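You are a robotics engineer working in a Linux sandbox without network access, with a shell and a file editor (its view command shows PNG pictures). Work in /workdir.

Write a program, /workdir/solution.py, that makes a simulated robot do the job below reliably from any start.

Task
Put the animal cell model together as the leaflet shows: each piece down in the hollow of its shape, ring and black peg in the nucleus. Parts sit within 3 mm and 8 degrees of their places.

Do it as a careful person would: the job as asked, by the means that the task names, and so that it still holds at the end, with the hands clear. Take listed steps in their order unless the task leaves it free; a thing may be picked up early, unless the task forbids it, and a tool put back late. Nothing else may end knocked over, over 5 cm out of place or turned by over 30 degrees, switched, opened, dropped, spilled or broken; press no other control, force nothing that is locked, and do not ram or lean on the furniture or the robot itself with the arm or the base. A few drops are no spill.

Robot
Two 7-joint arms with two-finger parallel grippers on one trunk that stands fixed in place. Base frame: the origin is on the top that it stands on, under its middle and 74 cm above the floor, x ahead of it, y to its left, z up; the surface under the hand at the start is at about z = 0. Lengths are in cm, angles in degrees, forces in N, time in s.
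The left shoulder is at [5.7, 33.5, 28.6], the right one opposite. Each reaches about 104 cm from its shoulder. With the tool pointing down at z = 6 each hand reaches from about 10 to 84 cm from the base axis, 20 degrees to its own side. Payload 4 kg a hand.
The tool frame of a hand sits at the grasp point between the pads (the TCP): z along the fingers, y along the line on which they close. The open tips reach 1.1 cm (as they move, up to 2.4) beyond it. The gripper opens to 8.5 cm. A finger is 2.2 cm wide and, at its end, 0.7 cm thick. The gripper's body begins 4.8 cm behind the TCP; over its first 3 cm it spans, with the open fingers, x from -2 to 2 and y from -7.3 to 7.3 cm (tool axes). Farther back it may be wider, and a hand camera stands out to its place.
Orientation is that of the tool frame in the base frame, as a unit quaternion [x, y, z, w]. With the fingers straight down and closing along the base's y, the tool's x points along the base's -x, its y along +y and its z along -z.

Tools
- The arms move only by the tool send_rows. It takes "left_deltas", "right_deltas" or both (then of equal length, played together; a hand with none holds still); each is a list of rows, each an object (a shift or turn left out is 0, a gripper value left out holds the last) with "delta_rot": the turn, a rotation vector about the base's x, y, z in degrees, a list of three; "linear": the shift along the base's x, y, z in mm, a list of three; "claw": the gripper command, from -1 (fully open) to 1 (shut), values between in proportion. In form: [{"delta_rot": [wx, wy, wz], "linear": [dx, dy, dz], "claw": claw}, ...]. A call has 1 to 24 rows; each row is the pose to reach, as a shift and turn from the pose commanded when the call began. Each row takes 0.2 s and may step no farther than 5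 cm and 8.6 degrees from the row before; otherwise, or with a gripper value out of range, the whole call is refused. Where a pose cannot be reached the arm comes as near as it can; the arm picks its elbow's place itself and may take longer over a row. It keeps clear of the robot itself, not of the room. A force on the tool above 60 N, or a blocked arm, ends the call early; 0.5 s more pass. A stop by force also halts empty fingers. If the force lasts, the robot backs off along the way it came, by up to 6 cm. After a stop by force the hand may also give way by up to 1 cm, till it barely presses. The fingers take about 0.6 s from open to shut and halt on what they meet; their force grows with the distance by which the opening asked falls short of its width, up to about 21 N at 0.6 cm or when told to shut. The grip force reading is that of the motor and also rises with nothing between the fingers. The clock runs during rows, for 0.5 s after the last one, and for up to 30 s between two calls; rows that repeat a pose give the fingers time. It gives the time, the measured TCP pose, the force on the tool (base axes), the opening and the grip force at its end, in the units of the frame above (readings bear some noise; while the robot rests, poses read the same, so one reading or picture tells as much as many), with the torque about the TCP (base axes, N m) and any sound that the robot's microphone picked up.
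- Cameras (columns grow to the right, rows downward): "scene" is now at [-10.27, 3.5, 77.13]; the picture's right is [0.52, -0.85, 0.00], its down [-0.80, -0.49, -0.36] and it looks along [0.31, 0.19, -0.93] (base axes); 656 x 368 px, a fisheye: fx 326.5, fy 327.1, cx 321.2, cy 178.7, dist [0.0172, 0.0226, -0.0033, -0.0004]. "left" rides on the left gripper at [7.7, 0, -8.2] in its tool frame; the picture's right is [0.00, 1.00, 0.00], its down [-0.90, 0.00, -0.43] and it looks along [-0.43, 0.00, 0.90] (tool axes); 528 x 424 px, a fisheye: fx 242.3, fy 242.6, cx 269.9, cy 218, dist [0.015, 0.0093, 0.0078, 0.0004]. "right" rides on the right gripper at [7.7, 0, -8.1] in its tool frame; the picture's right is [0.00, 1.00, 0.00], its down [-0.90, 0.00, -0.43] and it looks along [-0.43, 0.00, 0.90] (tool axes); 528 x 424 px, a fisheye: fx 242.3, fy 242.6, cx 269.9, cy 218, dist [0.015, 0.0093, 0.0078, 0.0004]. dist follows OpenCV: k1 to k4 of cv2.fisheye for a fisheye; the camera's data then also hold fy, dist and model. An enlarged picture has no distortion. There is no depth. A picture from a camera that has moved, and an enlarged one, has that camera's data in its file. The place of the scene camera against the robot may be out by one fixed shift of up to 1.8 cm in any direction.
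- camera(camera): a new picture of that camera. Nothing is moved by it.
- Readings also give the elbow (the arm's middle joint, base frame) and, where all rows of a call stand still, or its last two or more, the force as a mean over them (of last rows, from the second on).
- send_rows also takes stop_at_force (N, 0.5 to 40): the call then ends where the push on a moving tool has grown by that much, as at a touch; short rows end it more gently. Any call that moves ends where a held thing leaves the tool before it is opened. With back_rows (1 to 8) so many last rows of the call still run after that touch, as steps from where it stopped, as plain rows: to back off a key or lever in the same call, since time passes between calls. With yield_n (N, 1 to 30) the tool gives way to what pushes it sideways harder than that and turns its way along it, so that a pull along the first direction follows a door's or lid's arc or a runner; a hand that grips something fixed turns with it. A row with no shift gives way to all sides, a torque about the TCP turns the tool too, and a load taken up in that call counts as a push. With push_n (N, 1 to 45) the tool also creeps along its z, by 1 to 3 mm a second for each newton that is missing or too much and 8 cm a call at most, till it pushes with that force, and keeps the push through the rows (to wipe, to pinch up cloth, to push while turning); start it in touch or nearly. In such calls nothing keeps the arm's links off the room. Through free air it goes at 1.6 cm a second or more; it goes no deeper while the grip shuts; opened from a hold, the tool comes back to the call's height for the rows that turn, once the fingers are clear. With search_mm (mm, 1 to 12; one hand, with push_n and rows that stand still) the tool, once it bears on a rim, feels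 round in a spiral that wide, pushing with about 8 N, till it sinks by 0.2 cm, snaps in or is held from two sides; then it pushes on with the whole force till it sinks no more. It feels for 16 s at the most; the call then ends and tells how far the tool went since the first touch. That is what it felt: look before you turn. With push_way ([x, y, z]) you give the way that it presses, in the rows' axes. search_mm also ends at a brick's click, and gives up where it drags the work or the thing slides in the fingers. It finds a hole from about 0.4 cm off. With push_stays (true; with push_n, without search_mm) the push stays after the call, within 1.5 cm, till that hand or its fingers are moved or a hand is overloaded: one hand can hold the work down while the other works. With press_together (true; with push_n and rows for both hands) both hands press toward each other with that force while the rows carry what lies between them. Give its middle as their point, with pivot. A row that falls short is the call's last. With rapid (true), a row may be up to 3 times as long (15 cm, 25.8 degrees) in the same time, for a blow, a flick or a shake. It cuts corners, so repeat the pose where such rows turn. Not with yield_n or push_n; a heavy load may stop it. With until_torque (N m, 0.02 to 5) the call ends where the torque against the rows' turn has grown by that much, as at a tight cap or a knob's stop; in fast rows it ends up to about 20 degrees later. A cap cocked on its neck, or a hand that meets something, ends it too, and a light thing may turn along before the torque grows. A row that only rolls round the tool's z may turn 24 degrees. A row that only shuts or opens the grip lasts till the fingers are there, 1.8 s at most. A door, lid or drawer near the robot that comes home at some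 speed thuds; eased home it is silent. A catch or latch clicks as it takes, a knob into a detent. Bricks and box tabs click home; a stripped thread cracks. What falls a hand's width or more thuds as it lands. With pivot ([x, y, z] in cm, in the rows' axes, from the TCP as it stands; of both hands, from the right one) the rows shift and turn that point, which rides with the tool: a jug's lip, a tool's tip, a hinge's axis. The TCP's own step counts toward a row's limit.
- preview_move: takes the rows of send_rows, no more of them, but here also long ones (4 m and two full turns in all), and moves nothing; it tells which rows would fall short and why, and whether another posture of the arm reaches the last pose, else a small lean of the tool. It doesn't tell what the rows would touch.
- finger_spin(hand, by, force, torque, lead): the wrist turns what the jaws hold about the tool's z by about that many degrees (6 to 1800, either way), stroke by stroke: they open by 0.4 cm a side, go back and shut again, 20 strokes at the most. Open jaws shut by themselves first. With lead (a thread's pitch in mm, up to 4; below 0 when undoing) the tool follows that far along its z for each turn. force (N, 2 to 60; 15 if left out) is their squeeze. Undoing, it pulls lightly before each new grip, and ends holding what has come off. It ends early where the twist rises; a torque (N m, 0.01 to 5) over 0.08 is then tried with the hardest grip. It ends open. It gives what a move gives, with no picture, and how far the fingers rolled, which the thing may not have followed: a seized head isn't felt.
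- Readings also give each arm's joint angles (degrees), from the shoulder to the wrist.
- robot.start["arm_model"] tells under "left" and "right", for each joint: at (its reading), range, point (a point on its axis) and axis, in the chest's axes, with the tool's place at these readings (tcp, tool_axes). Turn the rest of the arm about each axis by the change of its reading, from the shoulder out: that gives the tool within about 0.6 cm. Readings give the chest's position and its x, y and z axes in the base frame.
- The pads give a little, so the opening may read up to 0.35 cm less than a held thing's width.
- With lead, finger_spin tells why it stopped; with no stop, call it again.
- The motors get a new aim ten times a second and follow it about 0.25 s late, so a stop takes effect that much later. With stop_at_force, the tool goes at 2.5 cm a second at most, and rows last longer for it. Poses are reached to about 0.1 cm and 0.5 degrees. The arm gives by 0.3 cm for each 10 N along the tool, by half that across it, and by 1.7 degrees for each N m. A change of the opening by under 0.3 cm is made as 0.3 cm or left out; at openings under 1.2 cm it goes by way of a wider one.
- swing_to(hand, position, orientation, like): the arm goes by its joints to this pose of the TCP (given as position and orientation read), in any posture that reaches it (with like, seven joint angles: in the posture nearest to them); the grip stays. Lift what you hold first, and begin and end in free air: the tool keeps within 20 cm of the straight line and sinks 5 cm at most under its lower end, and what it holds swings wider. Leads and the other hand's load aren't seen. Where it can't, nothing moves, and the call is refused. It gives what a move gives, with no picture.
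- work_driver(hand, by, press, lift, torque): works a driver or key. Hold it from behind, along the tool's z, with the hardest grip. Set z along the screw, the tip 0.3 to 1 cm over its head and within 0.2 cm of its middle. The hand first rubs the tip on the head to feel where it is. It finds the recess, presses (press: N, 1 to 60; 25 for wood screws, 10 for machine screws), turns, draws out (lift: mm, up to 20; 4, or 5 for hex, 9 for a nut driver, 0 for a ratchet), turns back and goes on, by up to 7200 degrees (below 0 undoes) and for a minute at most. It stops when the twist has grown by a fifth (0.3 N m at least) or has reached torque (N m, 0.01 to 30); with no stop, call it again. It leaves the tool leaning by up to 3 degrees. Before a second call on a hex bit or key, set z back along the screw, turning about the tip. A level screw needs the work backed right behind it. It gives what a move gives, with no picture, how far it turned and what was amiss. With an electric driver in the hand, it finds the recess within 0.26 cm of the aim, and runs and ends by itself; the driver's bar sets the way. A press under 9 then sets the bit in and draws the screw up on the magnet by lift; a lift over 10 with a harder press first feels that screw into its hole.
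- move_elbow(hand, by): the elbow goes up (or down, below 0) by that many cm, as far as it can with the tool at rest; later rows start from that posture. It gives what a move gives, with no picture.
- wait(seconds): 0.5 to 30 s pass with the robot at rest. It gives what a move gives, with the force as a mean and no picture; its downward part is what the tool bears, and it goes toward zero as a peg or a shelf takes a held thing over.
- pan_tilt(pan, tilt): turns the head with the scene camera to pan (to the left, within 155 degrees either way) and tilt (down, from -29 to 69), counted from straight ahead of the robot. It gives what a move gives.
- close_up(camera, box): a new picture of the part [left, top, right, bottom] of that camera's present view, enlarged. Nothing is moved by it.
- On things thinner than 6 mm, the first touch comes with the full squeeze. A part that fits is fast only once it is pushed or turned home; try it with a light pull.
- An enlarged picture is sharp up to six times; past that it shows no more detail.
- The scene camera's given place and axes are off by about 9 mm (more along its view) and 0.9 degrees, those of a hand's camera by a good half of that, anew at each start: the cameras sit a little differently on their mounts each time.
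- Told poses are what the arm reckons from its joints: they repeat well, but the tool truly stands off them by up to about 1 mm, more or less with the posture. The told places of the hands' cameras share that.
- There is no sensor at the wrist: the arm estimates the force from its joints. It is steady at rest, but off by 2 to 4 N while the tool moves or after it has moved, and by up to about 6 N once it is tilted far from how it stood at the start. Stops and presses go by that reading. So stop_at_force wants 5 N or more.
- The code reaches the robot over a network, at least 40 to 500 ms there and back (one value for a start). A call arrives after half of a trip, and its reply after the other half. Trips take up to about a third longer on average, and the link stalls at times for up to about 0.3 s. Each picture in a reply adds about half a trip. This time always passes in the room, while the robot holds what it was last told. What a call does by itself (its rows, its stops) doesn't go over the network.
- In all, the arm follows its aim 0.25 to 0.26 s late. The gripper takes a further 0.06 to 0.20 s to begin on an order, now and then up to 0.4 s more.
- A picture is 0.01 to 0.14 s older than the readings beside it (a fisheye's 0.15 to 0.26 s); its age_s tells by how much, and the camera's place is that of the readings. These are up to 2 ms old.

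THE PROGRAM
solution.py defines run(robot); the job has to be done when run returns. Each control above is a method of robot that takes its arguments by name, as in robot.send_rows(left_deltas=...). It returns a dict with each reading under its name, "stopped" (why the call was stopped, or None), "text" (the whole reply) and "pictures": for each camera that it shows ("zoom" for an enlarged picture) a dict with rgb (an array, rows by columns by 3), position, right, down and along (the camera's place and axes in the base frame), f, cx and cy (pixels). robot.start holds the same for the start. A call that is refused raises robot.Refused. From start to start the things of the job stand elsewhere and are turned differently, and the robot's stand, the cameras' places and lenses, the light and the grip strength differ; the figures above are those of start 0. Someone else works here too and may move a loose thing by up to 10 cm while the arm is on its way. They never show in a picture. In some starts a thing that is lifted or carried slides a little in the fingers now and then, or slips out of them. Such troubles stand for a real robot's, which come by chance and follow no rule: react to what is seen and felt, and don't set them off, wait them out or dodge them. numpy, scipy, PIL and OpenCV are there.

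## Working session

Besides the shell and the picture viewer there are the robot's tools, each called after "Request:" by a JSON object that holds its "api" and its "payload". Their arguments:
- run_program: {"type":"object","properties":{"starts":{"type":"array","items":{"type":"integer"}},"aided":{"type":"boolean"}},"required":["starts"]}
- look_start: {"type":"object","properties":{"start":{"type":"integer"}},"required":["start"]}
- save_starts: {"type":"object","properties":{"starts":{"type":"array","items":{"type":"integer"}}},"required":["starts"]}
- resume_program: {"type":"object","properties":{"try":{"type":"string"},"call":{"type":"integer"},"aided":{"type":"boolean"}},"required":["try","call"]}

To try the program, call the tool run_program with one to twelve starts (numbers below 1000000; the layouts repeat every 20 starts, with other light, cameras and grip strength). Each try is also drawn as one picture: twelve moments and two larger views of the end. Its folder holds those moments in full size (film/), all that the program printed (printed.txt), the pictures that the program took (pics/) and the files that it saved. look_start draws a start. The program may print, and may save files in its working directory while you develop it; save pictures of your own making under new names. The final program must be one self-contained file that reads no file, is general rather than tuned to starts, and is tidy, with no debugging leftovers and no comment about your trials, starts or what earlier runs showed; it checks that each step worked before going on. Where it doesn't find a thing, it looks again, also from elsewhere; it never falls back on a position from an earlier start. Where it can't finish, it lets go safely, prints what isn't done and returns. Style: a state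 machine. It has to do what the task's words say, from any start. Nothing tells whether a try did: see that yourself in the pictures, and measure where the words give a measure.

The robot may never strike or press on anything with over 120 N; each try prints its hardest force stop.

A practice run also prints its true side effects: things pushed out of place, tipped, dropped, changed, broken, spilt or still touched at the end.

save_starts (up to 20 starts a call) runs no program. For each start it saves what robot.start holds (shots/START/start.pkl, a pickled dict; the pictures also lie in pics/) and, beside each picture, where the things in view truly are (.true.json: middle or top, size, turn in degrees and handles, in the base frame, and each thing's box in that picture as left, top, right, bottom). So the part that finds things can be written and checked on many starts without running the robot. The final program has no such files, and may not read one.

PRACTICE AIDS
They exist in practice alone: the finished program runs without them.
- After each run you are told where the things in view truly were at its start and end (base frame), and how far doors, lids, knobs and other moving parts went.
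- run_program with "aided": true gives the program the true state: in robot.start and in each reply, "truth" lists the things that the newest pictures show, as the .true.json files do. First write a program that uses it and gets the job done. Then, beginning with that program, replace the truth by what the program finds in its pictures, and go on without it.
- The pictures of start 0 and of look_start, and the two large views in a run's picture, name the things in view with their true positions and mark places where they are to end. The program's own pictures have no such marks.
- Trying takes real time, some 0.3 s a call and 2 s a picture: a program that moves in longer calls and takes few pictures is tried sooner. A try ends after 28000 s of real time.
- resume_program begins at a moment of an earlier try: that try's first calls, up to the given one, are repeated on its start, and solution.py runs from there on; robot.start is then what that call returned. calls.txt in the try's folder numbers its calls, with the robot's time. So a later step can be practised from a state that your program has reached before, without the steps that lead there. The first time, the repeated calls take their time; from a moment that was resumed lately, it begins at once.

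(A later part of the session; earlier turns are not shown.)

```bash
cd /workdir && cat src/g_arm.py src/h_plan.py
```

```text
# ---------------------------------------------------------------------------------------------
# The arms
# ---------------------------------------------------------------------------------------------

def hand_turn(heading, tilt=0.0):
    """The tool pointing down, its camera toward the heading. A positive tilt raises the camera."""
    return turn(Z_AXIS, heading) @ turn(Y_AXIS, -tilt) @ np.diag([1.0, -1.0, -1.0])


def swing_and_heading(pose):
    swing = shortest_turn(-Z_AXIS, pose[:3, 2])
    return rotation_vector(swing), yaw_of(swing.T @ pose[:3, :3])


def separation(a, b):
    """How far two poses lie apart, in cm and in degrees."""
    step = difference(a, b)
    return float(np.linalg.norm(step[:3])), float(np.degrees(np.linalg.norm(step[3:])))


def straight(start, goal, pace):
    """The rows of a straight move, at most pace cm each."""
    length, angle = separation(goal, start)
    count = int(np.ceil(max(length / pace, angle / min(Arm.TURN_PACE, 6 * pace), 1e-6)))
    step = difference(goal, start)
    return [nudged(start, step * (k + 1) / count) for k in range(count)]


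def way_out(tool):
    """The steepest direction in which the open fingers slide off what lies between them."""
    return unit(Z_AXIS - tool[:3, 1] * tool[2, 1])


class Link:
    """The robot, with the newest of its readings."""

    def __init__(self, robot):
        self.robot, self.start = robot, robot.start
        self.readings = dict(robot.start)

    def call(self, name, **arguments):
        """The reply to a call, or None if it was refused."""
        try:
            reply = getattr(self.robot, name)(**arguments)
        except self.robot.Refused as refusal:
            print(f"{name} was refused: {refusal}")
            return None
        self.readings.update(reply)
        return reply


class Arm:
    """One arm: its kinematics, its moves and its hand's camera."""
    WRIST, UPPER_ARM, NEAREST, FARTHEST = 31.0, 42.1, 25.2, 72.0
    HOME = np.radians([-20, 15, 0, 80, 0, 85, 0])
    PACE, TURN_PACE, ROWS = 4.2, 7.8, 21
    MOUNT = make_pose(turn(Y_AXIS, -25.5) @ turn(Z_AXIS, 90), (7.7, 0, -8.15))

    def __init__(self, link, side):
        self.link, self.side = link, side
        model = link.start["arm_model"][side]
        chest = make_pose(np.array(link.start["chest axes"]).T, link.start["chest position"])
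        self.zero, self.limits = np.radians(model["at"]), np.radians(model["range"])
        self.pivots, self.axes = apply(chest, model["point"]), unit(model["axis"]) @ chest[:3, :3].T
        self.zero_tool = chest @ make_pose(Rotation.from_matrix(np.array(model["tool_axes"]).T).as_matrix(),
                                           model["tcp"])
        self.shoulder = np.r_[self.pivots[0, :2], self.pivots[1, 2]]
        self.lens = link.start["pictures"][side]
        self.camera = Camera()

    def reading(self, name):
        return self.link.readings[f"{self.side}_{name}"]

    @property
    def tool(self):
        return make_pose(Rotation.from_quat(self.reading("orientation")).as_matrix(), self.reading("position"))

    @property
    def joints(self):
        return np.radians(self.reading("joint angles"))

    @property
    def opening(self):
        return float(np.clip(self.reading("grip_width"), 0, Gripper.FULL))

    def chain(self, joints):
        """The tool's pose, and the joints' points and axes."""
        turns = Rotation.from_rotvec(self.axes * (joints - self.zero)[:, None]).as_matrix()
        rotation, shift, pivots, axes = np.eye(3), np.zeros(3), [], []
        for pivot, axis, own in zip(self.pivots, self.axes, turns):
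            pivots.append(rotation @ pivot + shift)
            axes.append(rotation @ axis)
            rotation = rotation @ own
            shift = pivots[-1] - rotation @ pivot
        return make_pose(rotation, shift) @ self.zero_tool, np.array(pivots), np.array(axes)

    def follow(self, joints, rows):
        """The joint angles after these rows, or None if they come too near a joint's end."""
        margins = np.radians([8, 4, 8, 1, 8, 4, 8])
        low, high = np.minimum(self.limits[:, 0] + margins, joints), np.maximum(self.limits[:, 1] - margins, joints)
        weights = np.array([0.01] * 3 + [1.0] * 3)
        for row in rows:
            for _ in range(6):
                tool, pivots, axes = self.chain(joints)
                miss = difference(row, tool) * weights
                if np.abs(miss).max() < 0.002:
                    break
                jacobian = np.c_[np.cross(axes, tool[:3, 3] - pivots), axes].T * weights[:, None]
                joints = joints + jacobian.T @ np.linalg.solve(jacobian @ jacobian.T + 1e-5 * np.eye(6), miss)
            else:
                return None
            if (joints < low - 0.005).any() or (joints > high + 0.005).any() or pivots[3, 2] < 22:
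                return None
        return joints

    def wrist_offset(self, tools):
        return tools[..., :3, 3] - self.WRIST * tools[..., :3, 2] - self.shoulder

    def twist(self, tools):
        """The camera's heading, counted from the direction that leads away from the shoulder."""
        camera, z = tools[..., :3, 0], tools[..., :3, 2]
        camera = camera[..., :2] + z[..., :2] * (camera[..., 2] / np.maximum(1 - z[..., 2], 0.1))[..., None]
        wrist = self.wrist_offset(tools)
        return wrapped(np.degrees(np.arctan2(camera[..., 1], camera[..., 0]) - np.arctan2(wrist[..., 1], wrist[..., 0])))

    def strain(self, tools):
        """How awkward these tool poses are for the arm: 0 is easy, infinity is out of reach."""
        wrist = self.wrist_offset(tools)
        span, from_above = np.linalg.norm(wrist, axis=-1), np.linalg.norm(wrist - self.UPPER_ARM * Z_AXIS, axis=-1)
        cost = 2 * ramp(span, 29, self.NEAREST) + 2 * ramp(span, 64, self.FARTHEST) + 2 * ramp(from_above, 41, 36)
        cost = cost + 3 * ramp(np.abs(self.twist(tools)), 135, 175)
        return np.where((span > self.NEAREST) & (span < self.FARTHEST) & (from_above > 36), cost, np.inf)

    def discomfort(self, points, margin=0):
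        """How awkward it is to work at these points of the table; 0 where it is easy."""
        span = np.linalg.norm(points[..., :2] - self.shoulder[:2], axis=-1)
        return (6 * ramp(span - margin, 27, 17) + 3 * ramp(span + 2 * margin, 62, 71)
                + 50 * ramp(span + margin, 72, 85))

    def effort(self, start, goals):
        """About how many seconds it takes from one tool pose to others."""
        way = np.linalg.norm(goals[..., :3, 3] - start[..., :3, 3], axis=-1)
        return np.maximum(way / self.PACE, np.abs(self.twist(goals) - self.twist(start)) / self.TURN_PACE) * 0.2

    def glide(self, start, goal, spin, level, bulge, points, shares):
        """Poses on the way from start to goal, with the points above a level and the wrist in reach."""
        (swing, heading), (last_swing, _) = swing_and_heading(start), swing_and_heading(goal)
        share = shares[:, None]
        poses = np.tile(np.eye(4), (len(shares), 1, 1))
        turns = Rotation.from_rotvec(swing + share * (last_swing - swing)) * \
            Rotation.from_rotvec(np.radians(heading + share * spin) * Z_AXIS)
        poses[:, :3, :3] = turns.as_matrix() @ hand_turn(0)
        poses[:, :3, 3] = start[:3, 3] + share * (goal[:3, 3] - start[:3, 3])
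        poses[:, 0, 3] -= bulge * np.minimum(1, 2.5 * np.sin(np.pi * shares))
        poses[:, 2, 3] = np.maximum(poses[:, 2, 3], level - (poses[:, 2, :3] @ points.T).min(1))
        for height, radius in ((0, 28), (self.UPPER_ARM, 39)):
            wrist = self.wrist_offset(np.array([start, goal, *poses])) - height * Z_AXIS
            radius, wrist = min(radius, *np.linalg.norm(wrist[:2], axis=1)), wrist[2:]
            lack = np.sqrt(np.maximum(radius ** 2 - wrist[:, 2] ** 2, 0)) - np.linalg.norm(wrist[:, :2], axis=1)
            poses[:, :2, 3] += unit(wrist[:, :2]) * np.maximum(lack, 0)[:, None]
        return poses

    def route(self, scene, start, joints, goal, load=np.zeros((0, 3)), pace=PACE):
        """Rows that lead up, across and down to the goal, and the joint angles there; or None.

        load: the points of what the hand holds, in the tool frame.
        """
        points = np.vstack([Gripper.HULL, load])
        spin = wrapped(swing_and_heading(goal)[1] - swing_and_heading(start)[1])
        spins = sorted((spin, spin - np.copysign(360, spin)), key=lambda s: abs(self.twist(start) + s))
        fine = np.linspace(0, 1, 121)
        for spin in spins[:2 if abs(self.twist(start) + spins[1]) < 290 else 1]:
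            tries = 0
            for rise, bulge in ((0, 0), (2, 0), (0, 7), (2, 7), (8, 0), (2, 14), (8, 14), (23, 0)):
                way = partial(self.glide, start, goal, spin, scene.travel_level + rise, bulge, points)
                poses = way(fine)
                checked = poses[::3]
                if scene.headroom(points @ checked[:, :3, :3].transpose(0, 2, 1) + checked[:, None, :3, 3]).min() < 0:
                    continue
                turns = Rotation.from_matrix(poses[:, :3, :3])
                steps = np.maximum(np.linalg.norm(np.diff(poses[:, :3, 3], axis=0), axis=1) / pace,
                                   np.degrees((turns[1:] * turns[:-1].inv()).magnitude()) / self.TURN_PACE)
                run = np.r_[0, np.cumsum(steps + 1e-9)]
                rows = list(way(np.interp(np.linspace(0, run[-1], int(run[-1]) + 2), run, fine)))
                if separation(start, rows[0])[0] > 0.2:
                    rows = straight(start, rows[0], min(pace, 2.5)) + rows
                if separation(goal, rows[-1])[0] > 0.2:
                    rows += [rows[-1]] + straight(rows[-1], goal, min(pace, 2.5))
                end = self.follow(joints, rows)
                if end is not None:
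                    return rows, end
                tries += 1
                if tries == 2:
                    break
        return None

    def deltas(self, rows):
        steps = [difference(row, self.tool) for row in rows]
        return {f"{self.side}_deltas": [{"linear": (step[:3] * 10).tolist(), "delta_rot": np.degrees(step[3:]).tolist()}
                                        for step in steps]}

    def accepts(self, rows):
        """Whether the robot itself finds these rows in reach."""
        kept = [rows[k] for k in np.unique(np.linspace(0, len(rows) - 1, 24).round().astype(int))]
        reply = self.link.call("preview_move", **self.deltas(kept))
        return reply is None or f"{self.side} hand would fall short" not in reply

    def play(self, rows, opening=None, **options):
        """Sends the rows. Tells whether the hand came to the last of them without a stop."""
        for part in np.array_split(np.array(rows), -(-len(rows) // self.ROWS)):
            deltas = self.deltas(part)
            if opening is not None:
                deltas[f"{self.side}_deltas"][0]["claw"] = float(np.clip(1 - 2 * opening / Gripper.FULL, -1, 1))
            reply = self.link.call("send_rows", **deltas, **options)
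            length, angle = separation(self.tool, part[-1])
            if reply is None or reply["stopped"] or length > 0.7 or angle > 3:
                return False
        return True

    def travel(self, rows, opening=None):
        """Sends the rows and lets the hand come to rest."""
        return self.play(list(rows) + [rows[-1]] * 2, opening)

    def go_home(self, scene):
        """Brings the hand high and to its own side, with the elbow up. Tells whether it is there."""
        homes = [np.r_[self.HOME[:6], np.radians(roll)] for roll in range(-135, 136, 15)]
        homes = sorted(((self.chain(joints)[0], joints) for joints in homes), key=lambda home: self.effort(self.tool, home[0]))
        for tool, joints in homes:
            way = self.route(scene, self.tool, self.joints, tool)
            if way and self.play(way[0]):
                break
        else:
            tool, joints = homes[0]
            self.play(straight(self.tool, shifted(self.tool, (0, 0, max(tool[2, 3] - self.tool[2, 3], 0))), self.PACE))
        if np.abs(self.joints - joints).max() > np.radians(20):
            self.link.call("swing_to", hand=self.side, position=tool[:3, 3].tolist(),
                           orientation=Rotation.from_matrix(tool[:3, :3]).as_quat().tolist(),
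                           like=np.degrees(joints).tolist())
        return separation(self.tool, tool)[0] < 3

    def raise_elbow(self):
        """Undoes the sideways drift of the elbow, with the tool at rest."""
        _, pivots, _ = self.chain(self.joints)
        axis = unit(pivots[5] - pivots[1])
        out = pivots[3] - pivots[1] - axis * ((pivots[3] - pivots[1]) @ axis)
        sag = np.linalg.norm(out) * np.linalg.norm(axis[:2]) - out[2]
        if sag > 1.0:
            self.link.call("move_elbow", hand=self.side, by=float(sag))

    def go(self, scene, goal, load=np.zeros((0, 3)), pace=PACE, opening=None):
        """Travels above the pieces to a pose. Tells whether the hand is there."""
        way = self.route(scene, self.tool, self.joints, goal, load, pace)
        return bool(way) and self.travel(way[0], opening)

    def feel(self, goal, pace, force=8):
        """A straight move that ends at a touch."""
        return self.play(straight(self.tool, goal, pace), stop_at_force=force)

    def feel_round(self, radius):
        """Bears lightly on a rim and feels round it for the hole."""
        self.link.call("send_rows", **self.deltas([self.tool] * 2), push_n=8, push_way=[0, 0, -1], search_mm=10 * radius)

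    def back_out(self, height):
        """Rises by this height, the way that the fingers slide off what lies between them."""
        way = way_out(self.tool)
        return self.play(straight(self.tool, shifted(self.tool, way * height / way[2]), 1.3))

    def grip(self, opening):
        claw = float(np.clip(1 - 2 * opening / Gripper.FULL, -1, 1))
        self.link.call("send_rows", **{f"{self.side}_deltas": [{"claw": claw}]})

    def picture(self, point, half):
        """An enlarged view of what lies within about half cm of a point, or None."""
        lens, (height, width) = self.lens, self.lens["rgb"].shape[:2]
        local = apply(inverse(self.tool @ self.MOUNT @ self.camera.correction), point)
        angle = np.radians(angle_between(local, Z_AXIS))
        middle = np.array([lens["cx"], lens["cy"]]) + unit(local[:2]) * lens["f"] * angle
        radius = min(lens["f"] * np.arctan(half / np.linalg.norm(local)), height // 2 - 1)
        middle = np.clip(middle, radius, np.array([width, height]) - radius)
        box = np.r_[middle - radius, middle + radius].round().astype(int).tolist()
        reply = self.link.call("close_up", camera=self.side, box=box)
        return reply and View(reply["pictures"]["zoom"], self.camera, self.tool, self.opening)

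    def look(self, scene, point, distance, half, slant=(0, 0), unlike=(), twist=None, opening=Gripper.FULL):
        """Brings the camera about this far from a point and takes a view of it, or returns None.

        slant: the wanted angles (degrees, along x and y) of the eye from straight above the point.
        unlike: views from whose directions this one is to differ. twist: the one wanted.
        """
        slants = slant + np.vstack([[(0, 0)], oval(7, 7, 6), oval(14, 14, 10), oval(22, 22, 14), oval(32, 32, 14)])
        toward = at_height(unit(slants) * np.sin(np.radians(np.linalg.norm(slants, axis=1)))[:, None],
                           np.cos(np.radians(np.linalg.norm(slants, axis=1))))
        slant_cost = (np.linalg.norm(slants - slant, axis=1) / 14) ** 2
        for view in unlike:
            apart = np.degrees(np.arccos(np.clip(toward @ unit(view.eye - point), -1, 1)))
            slant_cost += 12 * ramp(apart, 26, 8)
        tilts, headings = (grid.ravel() for grid in np.meshgrid((-24, -12, 0, 12, 24), np.arange(0, 360, 15)))
        turns = np.array([hand_turn(*both) for both in zip(headings, tilts)])
        tools = np.tile(np.eye(4), (len(toward), len(turns), 1, 1))
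        tools[..., :3, :3] = turns
        tools[..., :3, 3] = point + distance * toward[:, None] - turns @ self.MOUNT[:3, 3]
        sight = np.einsum("dk,tkj->dtj", -toward, turns @ self.MOUNT[:3, :3])
        sideways, upward = np.degrees(np.arcsin(sight[..., 0])), -np.degrees(np.arctan2(sight[..., 1], sight[..., 2]))
        spare = max(28 - np.degrees(np.arctan(half / distance)), 2)
        cost = slant_cost[:, None] + self.strain(tools) + 0.4 * self.effort(self.tool, tools) + np.maximum(tilts / 40, -tilts / 16)
        cost += (np.maximum(np.abs(upward - 14) - spare, 0) / 4) ** 2 + (sideways / 15) ** 2
        if twist is not None:
            cost += (wrapped(self.twist(tools) - twist) / 15) ** 2
        tools, cost, tries = tools.reshape(-1, 4, 4), cost.ravel(), 0
        for k in np.argsort(cost)[:np.count_nonzero(cost < 30)]:
            if scene.headroom(apply(tools[k], Gripper.HULL)).min() < 0.5:
                continue
            way = self.route(scene, self.tool, self.joints, tools[k])
            if way and self.accepts(way[0]) and self.travel(way[0], opening):
                return self.picture(point, half)
            tries += 1
            if tries == 25:
                break
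        return None


# ---------------------------------------------------------------------------------------------
# Planning a grasp together with the setting down
# ---------------------------------------------------------------------------------------------

@dataclass
class Hold:
    """The tool's pose in the frame of the piece that it holds, and the width between its pads."""
    tool: np.ndarray
    width: float


@dataclass
class Goal:
    """A pose to bring a piece to: in a slot of the model, or on a free spot to be taken up afresh."""
    pose: np.ndarray
    slot: Slot = None
    cost: float = 0.0


@dataclass
class Plan:
    kind: Kind
    pose: np.ndarray
    hold: Hold
    goal: Goal
    opening: float
    release: float
    cost: float


def slot_goals(scene, kind):
    spins = np.linspace(0, 360, kind.symmetry or 24, endpoint=False)
    return [Goal(scene.body @ slot.pose @ flat_pose(0, 0, 0, spin), slot) for slot in scene.vacant(kind) for spin in spins]


def spot_goals(scene, arms, kind, pose, up):
    """Poses on free spots in easy reach of these arms, with this direction of the piece's frame pointing up."""
    spots, room = scene.free_spots(kind.solid.radius)
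    cost = np.linalg.norm(spots - pose[:3, 3], axis=1) / 12 + 3 * ramp(room, 6, 1.5) + 3 * ramp(spots[:, 0], 22, 10)
    cost += 2 * sum(arm.discomfort(spots, 5) for arm in arms)
    rotation, goals = shortest_turn(up, Z_AXIS), []
    height = -(kind.solid.hull @ up).min()
    for _ in range(min(6, len(spots))):
        k = cost.argmin()
        if np.isfinite(cost[k]):
            goals += [Goal(make_pose(turn(Z_AXIS, yaw) @ rotation, spots[k] + (0, 0, height)), None, cost[k])
                      for yaw in range(0, 360, 15)]
        cost[np.linalg.norm(spots - spots[k], axis=1) < 7] = np.inf
    for goal in goals if abs(up[2]) < 0.5 else ():
        foot = np.degrees(np.arctan2(-goal.pose[1, 2], -goal.pose[0, 2]))
        raising = make_pose(hand_turn(foot, 58), goal.pose[:3, 3] + (0, 0, 2.5))
        goal.cost += min(arms[0].strain(raising), 8) + 6 * (scene.clearance(apply(raising, Gripper.HULL)).min() < 0)
    return goals


def resting_ways(kind, pose):
    """The directions of the piece's frame to set upward on a free spot, the most useful first."""
    now = pose[2, :3]
    ways = [Z_AXIS, -Z_AXIS] if kind.reversible else [Z_AXIS]
    for up in sorted(kind.solid.rests, key=lambda up: -up @ now):
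        if len(ways) < 7 and all(angle_between(up, other) > 40 for other in ways):
            ways.append(up)
    return [up for up in ways if angle_between(up, now) < 112]


def side_pinches(kind, ups):
    """Pinches across a piece's walls: the point between the pads, the tool's rotation, and a cost."""
    grips = [(*grip, 0.7 * rank) for rank, grip in enumerate(kind.grips)] or [(0, 0, way, 0) for way in range(0, 180, 15)]
    if kind.grips and abs(ups[0][2]) < 0.7:
        grips.append((0, 0, np.degrees(np.arctan2(ups[0][1], ups[0][0])) + 90, 5))
    for x, y, direction, cost in grips:
        for heading in (direction + 90, direction - 90):
            for tilt in range(-170, 181, 10 if angle_between(*ups) < 45 else 5):
                yield np.array([x, y, 0.0]), hand_turn(heading, tilt), cost


def end_pinches(up):
    """Pinches of a lying piece by its top and its foot."""
    down = -unit(up * (1, 1, 0))
    for closing in (Z_AXIS, -Z_AXIS):
        rotation = np.c_[np.cross(closing, down), closing, down]
        for aside in (0, -0.45, 0.45, -0.85, 0.85):
            for tilt in (0, -7, 7, -15, 15, 30):
                yield aside * rotation[:, 0], rotation @ turn(Y_AXIS, tilt), 1 + 3 * abs(aside)


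def pinches(kind, ups, most_lean):
    """The pinches that suit a piece with each of these two directions up, with their costs."""
    lying = max(abs(up[2]) for up in ups) < 0.6
    for point, rotation, cost in [*side_pinches(kind, ups), *(end_pinches(ups[0]) if lying else ())]:
        local = np.array(ups) @ rotation
        leans, askew = np.degrees(np.arccos(np.clip(-local[:, 2], -1, 1))), np.abs(local[:, 1]).max()
        if leans[0] < 66 and leans[1] < most_lean and local[:, 0].min() > -0.72 and askew < 0.6:
            camera_low = ramp(-local[:, 0], 0.3, 0.72).sum()
            yield point, rotation, cost + leans[0] / 30 + leans[1] / 5 + 6 * camera_low + 12 * askew


def make_hold(solid, point, rotation, floors):
    """The hold whose pads reach as deep as the floors, given as (up, level), allow; None if too shallow."""
    half, pad = Gripper.PAD_HALF_WIDTH, point
    for up, level in floors:
        lowest = pad @ up - half * (abs(rotation[:, 0] @ up) + abs(rotation[:, 2] @ up))
        pad = pad + up * max(level - lowest, 0)
    heights = np.arange(solid.FOOT_CHAMFER - solid.height / 2, solid.height / 2 - solid.chamfer, 0.05)
    by_ends = abs(rotation[2, 1]) > 0.9
    contact = np.outer(np.arange(-0.6, 0.6, 0.05), floors[0][0]) if by_ends else point + np.outer(heights, Z_AXIS)
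    contact = (contact - pad) @ rotation
    if 0.05 * np.sum((np.abs(contact[:, 0]) < half - 0.15) & (contact[:, 2] < half - 0.15)) < 0.3:
        return None
    wall = (np.vstack([solid.hull] + [at_height(solid.outline.points, z) for z in heights[::4]]) - pad) @ rotation
    between = wall[(np.abs(wall[:, 0]) < half + 0.05) & (wall[:, 2] < half), 1]
    width = float(np.ptp(between)) if len(between) else np.inf
    if width > Gripper.FULL - 0.9:
        return None
    offset = (0, (between.max() + between.min()) / 2, half - Gripper.reach(width))
    return Hold(make_pose(rotation, pad + rotation @ offset), width)


def hand_fits(scene, solid, pose, hold, opening, margin=0.1):
    """Whether the hand has room to close on a piece at this pose, and to leave it with this opening."""
    tool = pose @ hold.tool
    for width, lift in ((opening, 0), (hold.width, 0), (opening, 1.2), (opening, 2.6)):
        points, wanted = Gripper.points(round(width, 1))
        points = apply(tool, points) + lift * way_out(tool)
        if (scene.clearance(points) - wanted).min() < margin:
            return False
        near = points[np.linalg.norm(points - pose[:3, 3], axis=1) < solid.radius + 0.5]
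        if width == opening and len(near) and solid.distance(apply(inverse(pose), near)).min() < margin:
            return False
    return True


def above_pick(scene, solid, pose, hold):
    """Where the hand waits over a piece, clear of it."""
    tool = pose @ hold.tool
    level = max(scene.travel_level, apply(pose, solid.hull)[:, 2].max() + 1.5)
    lowest = apply(tool, Gripper.points(round(hold.width, 1))[0])[:, 2].min()
    return shifted(tool, way_out(tool) * max(level - lowest, 2.5) / way_out(tool)[2])


def above_goal(scene, solid, goal):
    """The pose of the piece when it is carried over its goal."""
    bottom = solid.lowest(goal.pose)
    return shifted(goal.pose, (0, 0, max(scene.travel_level - bottom, (goal.slot.sunk if goal.slot else 0) + 1.2)))


def load_of(solid, hold):
    return apply(inverse(hold.tool), solid.surface[::3])


CARRY_PACE = 3.0


def rehearse(scene, arm, plan):
    """The rows of the whole plan, or None if the arm cannot follow them."""
    solid, hold = plan.kind.solid, plan.hold
    hover, over = above_pick(scene, solid, plan.pose, hold), above_goal(scene, solid, plan.goal) @ hold.tool
    there = arm.route(scene, arm.tool, arm.joints, hover)
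    dip = [plan.pose @ hold.tool, hover]
    joints = there and arm.follow(there[1], dip)
    carry = joints is not None and arm.route(scene, hover, joints, over, load_of(solid, hold))
    down = [plan.goal.pose @ hold.tool]
    if carry and arm.follow(carry[1], down) is not None:
        return there[0] + dip + carry[0] + down
    return None


def make_plan(scene, arm, kind, pose, goals, preview=True):
    """The easiest plan that takes a piece to one of the goals, which all have the same side of it up."""
    solid = kind.solid
    ups = (pose[2, :3], goals[0].pose[2, :3]) if goals else ()
    ways = list(pinches(kind, ups, 31 if goals[0].slot else 66)) if goals else []
    if not ways:
        return None
    sunk = goals[0].slot.sunk if goals[0].slot else 0
    backs, openings, releases = (0, 0.35, 0.68), (1.7, 0.9), (1.2, 0.7)
    rough = np.array([make_pose(rotation, point - rotation[:, 2]) for point, rotation, _ in ways])
    picks, places = pose @ rough, np.array([goal.pose for goal in goals]) @ rough[:, None]
    cost = np.array([way[2] for way in ways]) + arm.strain(picks) + 0.25 * arm.effort(arm.tool, picks)
    cost = cost[:, None] + arm.strain(places) + 0.3 * arm.effort(picks[:, None], places) + [goal.cost for goal in goals]
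    cost = (cost[:, None, :, None, None] + np.reshape([0, 1.5, 3.5], (3, 1, 1, 1))
            + np.reshape([0, 2.0], (2, 1)) + np.array([0, 1.2])).astype(np.float32)

    @lru_cache(maxsize=None)
    def hold_of(way, back):
        floors = [(up, (solid.hull @ up).min() + rim + 0.2 + backs[back]) for up, rim in zip(ups, (0, sunk))]
        return make_hold(solid, *ways[way][:2], floors)

    known = {}

    def fits(place, hold, extra):
        key = (np.round(place @ hold.tool, 2) + 0.0).tobytes(), extra
        if key not in known:
            known[key] = hand_fits(scene, solid, place, hold, min(hold.width + extra, Gripper.FULL))
        return known[key]

    rehearsals = 0
    for _ in range(2500):
        way, back, goal, opening, release = np.unravel_index(cost.argmin(), cost.shape)
        if np.isinf(cost.min()) or rehearsals == 25:
            break
        hold = hold_of(way, back)
        if hold is None:
            cost[way, back] = np.inf
        elif not fits(pose, hold, openings[opening]):
            cost[way, back, :, opening] = np.inf
        elif not fits(goals[goal].pose, hold, releases[release]):
            cost[way, back, goal, :, release] = np.inf
        else:
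            widths = np.minimum(hold.width + np.array([openings[opening], releases[release]]), Gripper.FULL)
            plan = Plan(kind, pose, hold, goals[goal], *widths, cost.min())
            rows = rehearse(scene, arm, plan)
            if rows and (not preview or arm.accepts(rows)):
                return plan
            rehearsals += 1
            cost[way] += 0.5
            cost[way, :, goal] = np.inf
    return None


def plan_for_slot(scene, arm, kind, pose, preview=True):
    return make_plan(scene, arm, kind, pose, slot_goals(scene, kind), preview) if lean_of(pose) < 35 else None


def plan_for_spot(scene, arm, taker, kind, pose):
    """A plan that sets a piece on a free spot, standing if it can be, for the taker to go on from."""
    plans = (make_plan(scene, arm, kind, pose, spot_goals(scene, (arm, taker), kind, pose, up))
             for up in resting_ways(kind, pose))
    return next(filter(None, plans), None)


def levelled(kind, pose):
    """The pose of a round piece, spun about its axis until its x is level."""
    if kind.symmetry:
        return pose
    x = unit(np.cross(Z_AXIS, pose[:3, 2])) if 2 < lean_of(pose) < 178 else unit(X_AXIS - pose[:3, 2] * pose[0, 2])
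    return make_pose(np.c_[x, np.cross(pose[:3, 2], x), pose[:3, 2]], pose[:3, 3])
```

```bash
cd /workdir && cat src/i_job.py
```

```text
# ---------------------------------------------------------------------------------------------
# The job
# ---------------------------------------------------------------------------------------------

class State(Enum):
    START = auto()
    FIND_BODY = auto()
    CALIBRATE = auto()
    SURVEY = auto()
    CHOOSE = auto()
    SEEK = auto()
    INSPECT = auto()
    PLAN = auto()
    GRASP = auto()
    CARRY = auto()
    ALIGN = auto()
    INSERT = auto()
    CHECK = auto()
    SET_DOWN = auto()
    PUT_BACK = auto()
    DROPPED = auto()
    REVIEW = auto()
    PARK = auto()
    DONE = auto()


class Job:
    """The state machine. Each state has a method of its name, which returns the next state."""
    TRIES_PER_PIECE, SEARCHES, REVIEWS, MOST_STEPS = 14, 4, 3, 1500

    def __init__(self, robot):
        link = Link(robot)
        self.arm, self.idle = Arm(link, "right"), Arm(link, "left")
        self.scene = Scene([self.arm.shoulder, self.idle.shoulder])
        self.calibrated = set()
        self.overviews = []
        self.tries, self.searches = Counter(), Counter()
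        self.body_searches = self.reviews = 0
        self.kind = self.point = self.pose = self.move = self.in_hand = self.grip_width = None
        self.swapped, self.misses, self.doubts = False, 0, 0

    def run(self):
        state = State.START
        for _ in range(self.MOST_STEPS):
            state = getattr(self, state.name.lower())()
            if state is State.DONE:
                return
        self.park()

    # Finding the way about

    def start(self):
        self.idle.go_home(self.scene)
        self.arm.go_home(self.scene)
        return State.FIND_BODY

    def find_body(self):
        self.body_searches += 1
        if self.body_searches > 5 or not self.locate_body() or not self.locate_leaflet():
            return State.PARK
        return State.CALIBRATE

    def calibrate(self):
        arm, scene, sightings = self.arm, self.scene, []
        side = np.sign(arm.twist(arm.tool))
        for along, distance, slant, twist in ((0, 36, (-14, 8), 110), (9, 20, (0, 0), 30), (-9, 20, (0, 0), 30),
                                              (0, 22, (-12, -8), -70)):
            view = arm.look(scene, apply(scene.body, (along, 0, Body.TOP)), distance, distance / 2, slant, twist=side * twist)
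            if view:
                fit = refine_body([view], scene.body, (), (1.2, 0.8, 0.5, 0.3, 0.15, 0.1), UNCALIBRATED)
                sightings += [(view, fit.pose)] * (fit.quality > 0.5)
        if len(sightings) < 3:
            return State.FIND_BODY
        camera, body, error = calibrate(sightings)
        if error > 0.035:
            return State.FIND_BODY
        arm.camera, scene.body = camera, body
        if not self.calibrated:
            scene.leaflet = search_leaflet([view.through(camera) for view in self.overviews])[0]
        self.calibrated.add(arm)
        self.take_in(sightings[0][0].through(camera))
        return State.SURVEY

    def survey(self):
        self.sweep((12, 0))
        if self.idle in self.calibrated:
            return State.CHOOSE
        self.swap()
        return State.CALIBRATE

    # Choosing the next piece and finding out how it lies

    def choose(self):
        scene = self.scene
        kinds = [kind for kind in LEAFLET_ORDER if scene.vacant(kind) and not (kind.host and scene.vacant(kind.host))
                 and self.tries[kind] < self.TRIES_PER_PIECE * kind.count]
        if not kinds:
            return State.REVIEW
        self.kind = kind = kinds[0]
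        least = 0.45 if self.searches[kind] < self.SEARCHES - 1 else 0.15
        known = sorted((sighting for sighting in scene.sightings if sighting.kind is kind and sighting.weight > least),
                       key=lambda sighting: -sighting.weight)[:len(scene.vacant(kind))]
        if not known:
            return State.SEEK
        sighting = min(known, key=lambda s: np.linalg.norm(s.point - self.arm.tool[:3, 3]) + 40 * (s.weight < 0.7))
        scene.sightings.remove(sighting)
        return self.turn_to(sighting.point)

    def seek(self):
        """Looks for a missing piece: round the body, then all over the table from ever new sides."""
        scene, count = self.scene, self.searches[self.kind]
        self.searches[self.kind] += 1
        if count >= self.SEARCHES:
            self.tries[self.kind] = self.TRIES_PER_PIECE * self.kind.count
        elif count == 0:
            for along in (-14, 14):
                self.look_round(scene.body[:3, 3] + (along, 0, 2))
        else:
            for _ in range(2):
                self.sweep(((-12, 0), (0, 18), (0, -18))[count % 3], (0, 21, 41, 56))
                self.swap()
        return State.CHOOSE

    def inspect(self):
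        """Measures the piece from two sides, and from more where it lies or fits badly."""
        scene, kind = self.scene, self.kind
        self.tries[kind] += 1
        if self.tries[kind] > self.TRIES_PER_PIECE * kind.count:
            return State.CHOOSE
        self.arm.raise_elbow()
        slant = turn(Z_AXIS, 137 * self.doubts)[:2, 0] * min(14, 14 * self.doubts)
        self.doubts += 1
        views, blobs = [], []
        while len(blobs) < 2:
            blobs += self.sight(views, slant)
            if len(views) > 2 * len(blobs) or views[-1] is None:
                return self.lost()
        self.point, apart = meeting_point(blobs)
        if apart > 0.8 or not -0.5 < self.point[2] < 9:
            self.point = blobs[-1].view.on_level(blobs[-1].middle, 2.0)
            return self.lost()
        if BODY.plate.distance(apply(inverse(scene.body), self.point)) < 2 and not self.track_body(views):
            self.locate_body()
        fit = fit_piece(blobs, scene.solids())
        lying = lean_of(fit.pose) > 45
        if fit.quality < 0.6 or lying and not kind.reversible:
            for slant in [sign * 42 * unit(fit.pose[:2, 2]) for sign in (1, -1)] if lying else [(0, 0)]:
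                blobs += self.sight(views, slant)
            fit = fit_piece(blobs, scene.solids())
        if fit.quality < 0.4 or not scene.allows(kind.solid, fit.pose):
            return State.CHOOSE
        self.pose, self.doubts = levelled(kind, fit.pose), 0
        scene.forget(kind, self.pose)
        for slot in scene.vacant(kind):
            if scene.is_in(slot, self.pose):
                scene.seat(slot, self.pose)
                return State.CHOOSE
        scene.map_ground([blob.view for blob in blobs], (kind.solid, self.pose))
        return State.PLAN

    def plan(self):
        scene, kind, pose = self.scene, self.kind, self.pose
        move = plan_for_slot(scene, self.arm, kind, pose)
        if not self.swapped and (move is None or move.cost > 9):
            rival = plan_for_slot(scene, self.idle, kind, pose, preview=False)
            if rival and (move is None or rival.cost + 4 < move.cost):
                return self.hand_over()
        taker = min((self.arm, self.idle), key=lambda arm: self.slot_discomfort(arm) + (arm is self.idle))
        self.move = move or plan_for_spot(scene, self.arm, taker, kind, pose)
        if self.move:
            return State.GRASP
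        if not self.swapped:
            return self.hand_over()
        self.tries[kind] += 3
        scene.remember(kind, self.point, 0.5)
        return State.CHOOSE

    # Moving a piece

    def grasp(self):
        arm, scene, kind, move = self.arm, self.scene, self.kind, self.move
        if not arm.go(scene, above_pick(scene, kind.solid, move.pose, move.hold), opening=move.opening):
            return State.INSPECT
        view = arm.picture(move.pose[:3, 3], kind.solid.radius + 2)
        fit = refine_piece([view], kind, move.pose, scene.solids(), leeway=(1, 1, 0.01, 0.1, 0.1, 10 if kind.symmetry else 0.1))
        shift, angle = separation(fit.pose, move.pose)
        if fit.quality < 0.35 or shift > 0.45 or angle > 7:
            return State.INSPECT
        move.pose = fit.pose
        pick = move.pose @ move.hold.tool
        arm.play([shifted(pick, way_out(pick) * ((arm.tool - pick)[:3, 3] @ way_out(pick)))])
        arm.feel(pick, 0.5)
        short = apply(inverse(pick), arm.tool[:3, 3])
        if np.linalg.norm(short) < 0.3:
            arm.grip(0)
            self.grip_width = arm.opening
            if abs(self.grip_width - move.hold.width + 0.1) < 0.45:
                self.in_hand = shifted(inverse(move.hold.tool), -short * (1, 0, 1))
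                self.misses = 0
                arm.back_out(above_pick(scene, kind.solid, move.pose, move.hold)[2, 3] - arm.tool[2, 3])
                return State.CARRY if self.holding() else State.DROPPED
            arm.grip(move.opening)
        arm.back_out(4)
        return State.INSPECT

    def carry(self):
        move = self.move
        if not self.bring(above_goal(self.scene, self.kind.solid, move.goal)):
            return State.PUT_BACK if self.holding() else State.DROPPED
        return State.ALIGN if move.goal.slot else State.SET_DOWN

    def align(self):
        """Brings the piece just over its hollow, measuring both in the same pictures."""
        arm, scene, move, solid = self.arm, self.scene, self.move, self.kind.solid
        for height in (0.7, 0.35):
            view = arm.picture(self.held[:3, 3] - (0, 0, 1), max(6.5, solid.radius + 1.5))
            if not self.holding():
                return State.DROPPED
            if not self.measure_held(view):
                return State.PUT_BACK
            body = scene.body
            tracked = self.track_body([view], [(solid, self.held)])
            found = tracked or self.locate_body(opening=None)
            move.goal.pose = scene.body @ inverse(body) @ move.goal.pose
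            if not tracked:
                self.misses += 1
                return State.CARRY if found and self.misses < 4 else State.PUT_BACK
            if not hand_fits(scene, solid, move.goal.pose, Hold(inverse(self.in_hand), move.hold.width), move.release, -0.3):
                return State.PUT_BACK
            over = self.tool_at_goal(move.goal.slot.sunk + height)
            arm.play(straight(arm.tool, shifted(over, (0, 0, max(arm.tool[2, 3] - over[2, 3], 0))), 1.0))
            if not arm.feel(over, 0.5):
                return self.miss()
        return State.INSERT

    def insert(self):
        arm, rim = self.arm, self.move.goal.slot.sunk
        goal = self.tool_at_goal(0)
        arm.feel(goal, 0.25)
        if self.misses and rim - 0.45 < arm.tool[2, 3] - goal[2, 3] < rim + 0.3:
            arm.feel_round(0.4)
        if not self.holding():
            return State.DROPPED
        if arm.tool[2, 3] - goal[2, 3] > rim - 0.45:
            return self.miss()
        self.let_go(self.move.release)
        return State.CHECK

    def check(self):
        slot, scene = self.move.goal.slot, self.scene
        self.point = (scene.body @ slot.pose)[:3, 3]
        view = self.arm.picture(self.point, max(6.5, self.kind.solid.radius + 1.5))
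        return State.CHOOSE if self.confirm(slot, view) else State.INSPECT

    def set_down(self):
        """Sets the piece on its free spot, to be taken up afresh."""
        self.measure_held(self.arm.picture(self.held[:3, 3], self.kind.solid.radius + 2))
        goal = self.tool_at_goal(-0.25)
        self.arm.play([shifted(goal, (0, 0, self.arm.tool[2, 3] - goal[2, 3]))])
        if self.arm.feel(shifted(goal, (0, 0, 1.0)), 0.5):
            self.arm.feel(goal, 0.2, force=6)
        if not self.holding():
            return State.DROPPED
        point = self.held[:3, 3]
        self.let_go(self.move.release)
        return self.turn_to(point)

    def put_back(self):
        """Returns the piece to where it was taken, or failing that lowers it where it is."""
        move = self.move
        move.goal, move.release = Goal(move.pose), move.opening
        if not self.bring(above_goal(self.scene, self.kind.solid, move.goal)):
            if not self.holding():
                return State.DROPPED
            move.goal = Goal(shifted(self.held, (0, 0, -self.kind.solid.lowest(self.held))))
        return State.SET_DOWN

    def dropped(self):
        print(f"The {self.kind.name} slipped from the fingers.")
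        self.point = np.r_[self.held[:2, 3], 2.0]
        self.let_go(min(self.grip_width + 0.6, Gripper.FULL))
        return self.lost()

    # Finishing

    def review(self):
        """Looks the whole model over, and takes up again whatever is not in its place."""
        scene, wrong = self.scene, []
        self.reviews += 1
        if self.reviews > self.REVIEWS or not self.locate_body():
            return State.PARK
        for along in (-6.5, 6.5):
            view = self.arm.look(scene, apply(scene.body, (along, 0, 4)), 26, 11.5)
            wrong += [slot for slot in list(scene.seated) if slot.pose[0, 3] * along > 0 and not self.confirm(slot, view)]
        for slot in wrong:
            del scene.seated[slot]
            scene.remember(slot.kind, (scene.body @ slot.pose)[:3, 3], 1.0)
        if len(scene.seated) == len(SLOTS):
            return State.PARK
        self.tries, self.searches = Counter({kind: count // 2 for kind, count in self.tries.items()}), Counter()
        return State.CHOOSE

    def park(self):
        if self.holding():
            self.put_back()
            self.set_down()
        self.arm.go_home(self.scene)
        missing = [slot.kind.name for slot in SLOTS if slot not in self.scene.seated]
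        print(f"Not in place: {', '.join(missing)}." if missing else "The cell model is complete.")
        return State.DONE

    # Looking

    def locate_body(self, opening=Gripper.FULL):
        """Finds the body from high above, from one place after another."""
        for x, y in ((32, 5), (30, -12), (30, 22), (42, 5), (22, 5)):
            view = self.arm.look(self.scene, np.array([x, y, 2.0]), 46, 24, (8, 0), opening=opening)
            if view:
                body = refine_body([view], search_body(view), (), (0.8, 0.5, 0.3, 0.2)).pose
                solids = [(slot.kind.solid, body @ pose) for slot, pose in self.scene.seated.items()]
                fit = refine_body([view], body, solids, (0.4, 0.3, 0.2, 0.15), UNCALIBRATED)
                if fit.quality > 0.5 and fit.count > 50:
                    self.scene.body = refine_body([view], body, solids, (0.8, 0.4, 0.3, 0.2)).pose
                    self.overviews = [view]
                    return True
        print("The cell body was not found.")
        return False

    def locate_leaflet(self):
        """Finds the leaflet in the overview, or else in views of the far side of the table."""
        camera = Camera(self.arm.camera.correction, self.arm.camera.gains * colour_gains(self.overviews, self.scene.body))
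        for y in (5, -15, 25, None):
            leaflet, share = search_leaflet([view.through(camera) for view in self.overviews])
            if share > 0.4:
                self.scene.leaflet = leaflet
                return True
            if y is not None:
                self.overviews += filter(None, [self.arm.look(self.scene, np.array([52.0, y, 6]), 46, 26, (-22, 0))])
        print("The leaflet was not found.")
        return False

    def take_in(self, view):
        if view:
            self.scene.notice(view)
            self.scene.map_ground([view])

    def sweep(self, slant, rows=(21, 41)):
        """Looks over the arm's own side of the table."""
        for aside in rows:
            middle = np.array([33, self.scene.body[1, 3] + np.sign(self.arm.shoulder[1]) * aside, 1])
            view = self.arm.look(self.scene, middle, 38, 22, slant)
            if view:
                self.take_in(view)
                for along in (-11, 11):
                    self.take_in(self.arm.picture(middle + (along, 0, 0), 14))

    def look_round(self, point):
        view = self.arm.look(self.scene, point, 33, 16)
        self.take_in(view)
        return view

    def sight(self, views, slant):
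        """The piece's blob, if any, in one more view from near, which is added to the views."""
        half = max(7, self.kind.solid.radius + 2.7)
        views.append(self.arm.look(self.scene, self.point, 21, half, slant, filter(None, views)))
        for again in (True, False):
            blobs = self.scene.blobs(views[-1], [self.kind]) if views[-1] else []
            blobs = [blob for blob in blobs if blob.misses(self.point) < 5 and blob.weight > 0.05]
            if not blobs:
                return []
            blob = max(blobs, key=lambda blob: blob.weight - 0.12 * blob.misses(self.point))
            centred, point = blob.misses(self.point) < 2, blob.view.on_level(blob.middle, self.point[2])
            if len(views) == 1:
                self.point = point
            if blob.whole and centred or not again:
                return [blob]
            views[-1] = self.arm.picture(point, half)

    def track_body(self, views, solids=()):
        """Measures the body afresh in views from near. Tells whether it is still about where it was."""
        views = [view for view in views if view]
        fit = self.scene.fit_body(views, solids)
        if fit.count < 30 or fit.quality < 0.6:
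            wide = self.arm.picture(views[-1].on_level(views[-1].size * (0.5, 0.3), Body.TOP), 20)
            fit = self.scene.fit_body(views + [wide], solids)
        if fit.quality < 0.5 or fit.count < 20:
            return False
        self.scene.body = fit.pose
        return True

    def lost(self):
        """Looks round the place where the piece was last thought to be."""
        self.scene.sightings = [s for s in self.scene.sightings
                                if s.kind is not self.kind or np.linalg.norm(s.point[:2] - self.point[:2]) > 12]
        self.look_round(self.point)
        return State.CHOOSE

    def confirm(self, slot, view):
        """Whether a piece sits in its slot, by this view or else by two more from near."""
        scene, kind = self.scene, slot.kind
        spin = 10 if kind.symmetry else 0.1

        def seen_in(views, leeway, least):
            if not all(views) or not self.track_body(views, [(kind.solid, scene.body @ slot.pose)]):
                return False
            fits = [refine_piece(views, kind, scene.body @ slot.pose, scene.solids(slot), reaches, leeway=(*leeway, spin))
                    for reaches in ((0.2, 0.12, 0.08, 0.06), (0.4, 0.25, 0.15, 0.08, 0.06))]
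            fit = max(fits, key=lambda fit: fit.quality)
            if fit.quality < least or not scene.is_in(slot, fit.pose):
                return False
            scene.seat(slot, fit.pose)
            return True

        if seen_in([view], (1, 1, 0.01, 0.1, 0.1), 0.55):
            return True
        views = []
        for _ in range(2):
            views.append(self.arm.look(scene, (scene.body @ slot.pose)[:3, 3], 19, 7, unlike=filter(None, views)))
        return seen_in(views, (1, 1, 1, 5, 5), 0.4)

    # Choosing and changing hands

    def slot_discomfort(self, arm):
        return min(arm.discomfort((self.scene.body @ slot.pose)[:3, 3]) for slot in self.scene.vacant(self.kind))

    def turn_to(self, point):
        """Takes up the piece at this point with the arm that suits it best."""
        self.point, self.swapped = point, False
        active, idle = (arm.discomfort(point) + self.slot_discomfort(arm) for arm in (self.arm, self.idle))
        if idle + 2 < active:
            self.swap()
        return State.INSPECT

    def swap(self):
        self.arm.go_home(self.scene)
        self.arm, self.idle = self.idle, self.arm

    def hand_over(self):
        self.swap()
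        self.swapped = True
        return State.INSPECT

    # The piece in the hand

    @property
    def held(self):
        return self.arm.tool @ self.in_hand

    def holding(self):
        return self.in_hand is not None and self.arm.opening > max(self.grip_width - 0.5, 0.6)

    def measure_held(self, view):
        """Measures how the piece sits in the fingers. Tells whether that could be made out."""
        fit = refine_held(view, self.kind, self.held, self.scene.solids())
        if fit.quality > 0.45:
            self.in_hand = inverse(self.arm.tool) @ fit.pose
        return fit.quality > 0.45

    def miss(self):
        """Lifts the piece off what it met, to try once more or to give it up."""
        self.misses += 1
        self.arm.back_out(1.5 if self.misses < 3 else 3)
        return State.ALIGN if self.misses < 3 else State.PUT_BACK

    def tool_at_goal(self, height):
        """The tool's pose with the piece this high over its goal."""
        goal, offset = self.move.goal, np.array([0, 0, height], float)
        if goal.slot and goal.slot.kind.host:
            host = Slot(goal.slot.kind.host, 0)
            offset += 0.7 * self.scene.body[:3, :3] @ (self.scene.seated[host] - host.pose)[:3, 3]
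        return shifted(goal.pose, offset) @ inverse(self.in_hand)

    def bring(self, pose):
        """Carries the piece to a pose. Tells whether it is there, still in the hand."""
        load = apply(self.in_hand, self.kind.solid.surface[::3])
        return self.arm.go(self.scene, pose @ inverse(self.in_hand), load, CARRY_PACE) and self.holding()

    def let_go(self, opening):
        self.arm.grip(opening)
        self.in_hand = None
        self.arm.back_out(4)


def run(robot):
    Job(robot).run()
```

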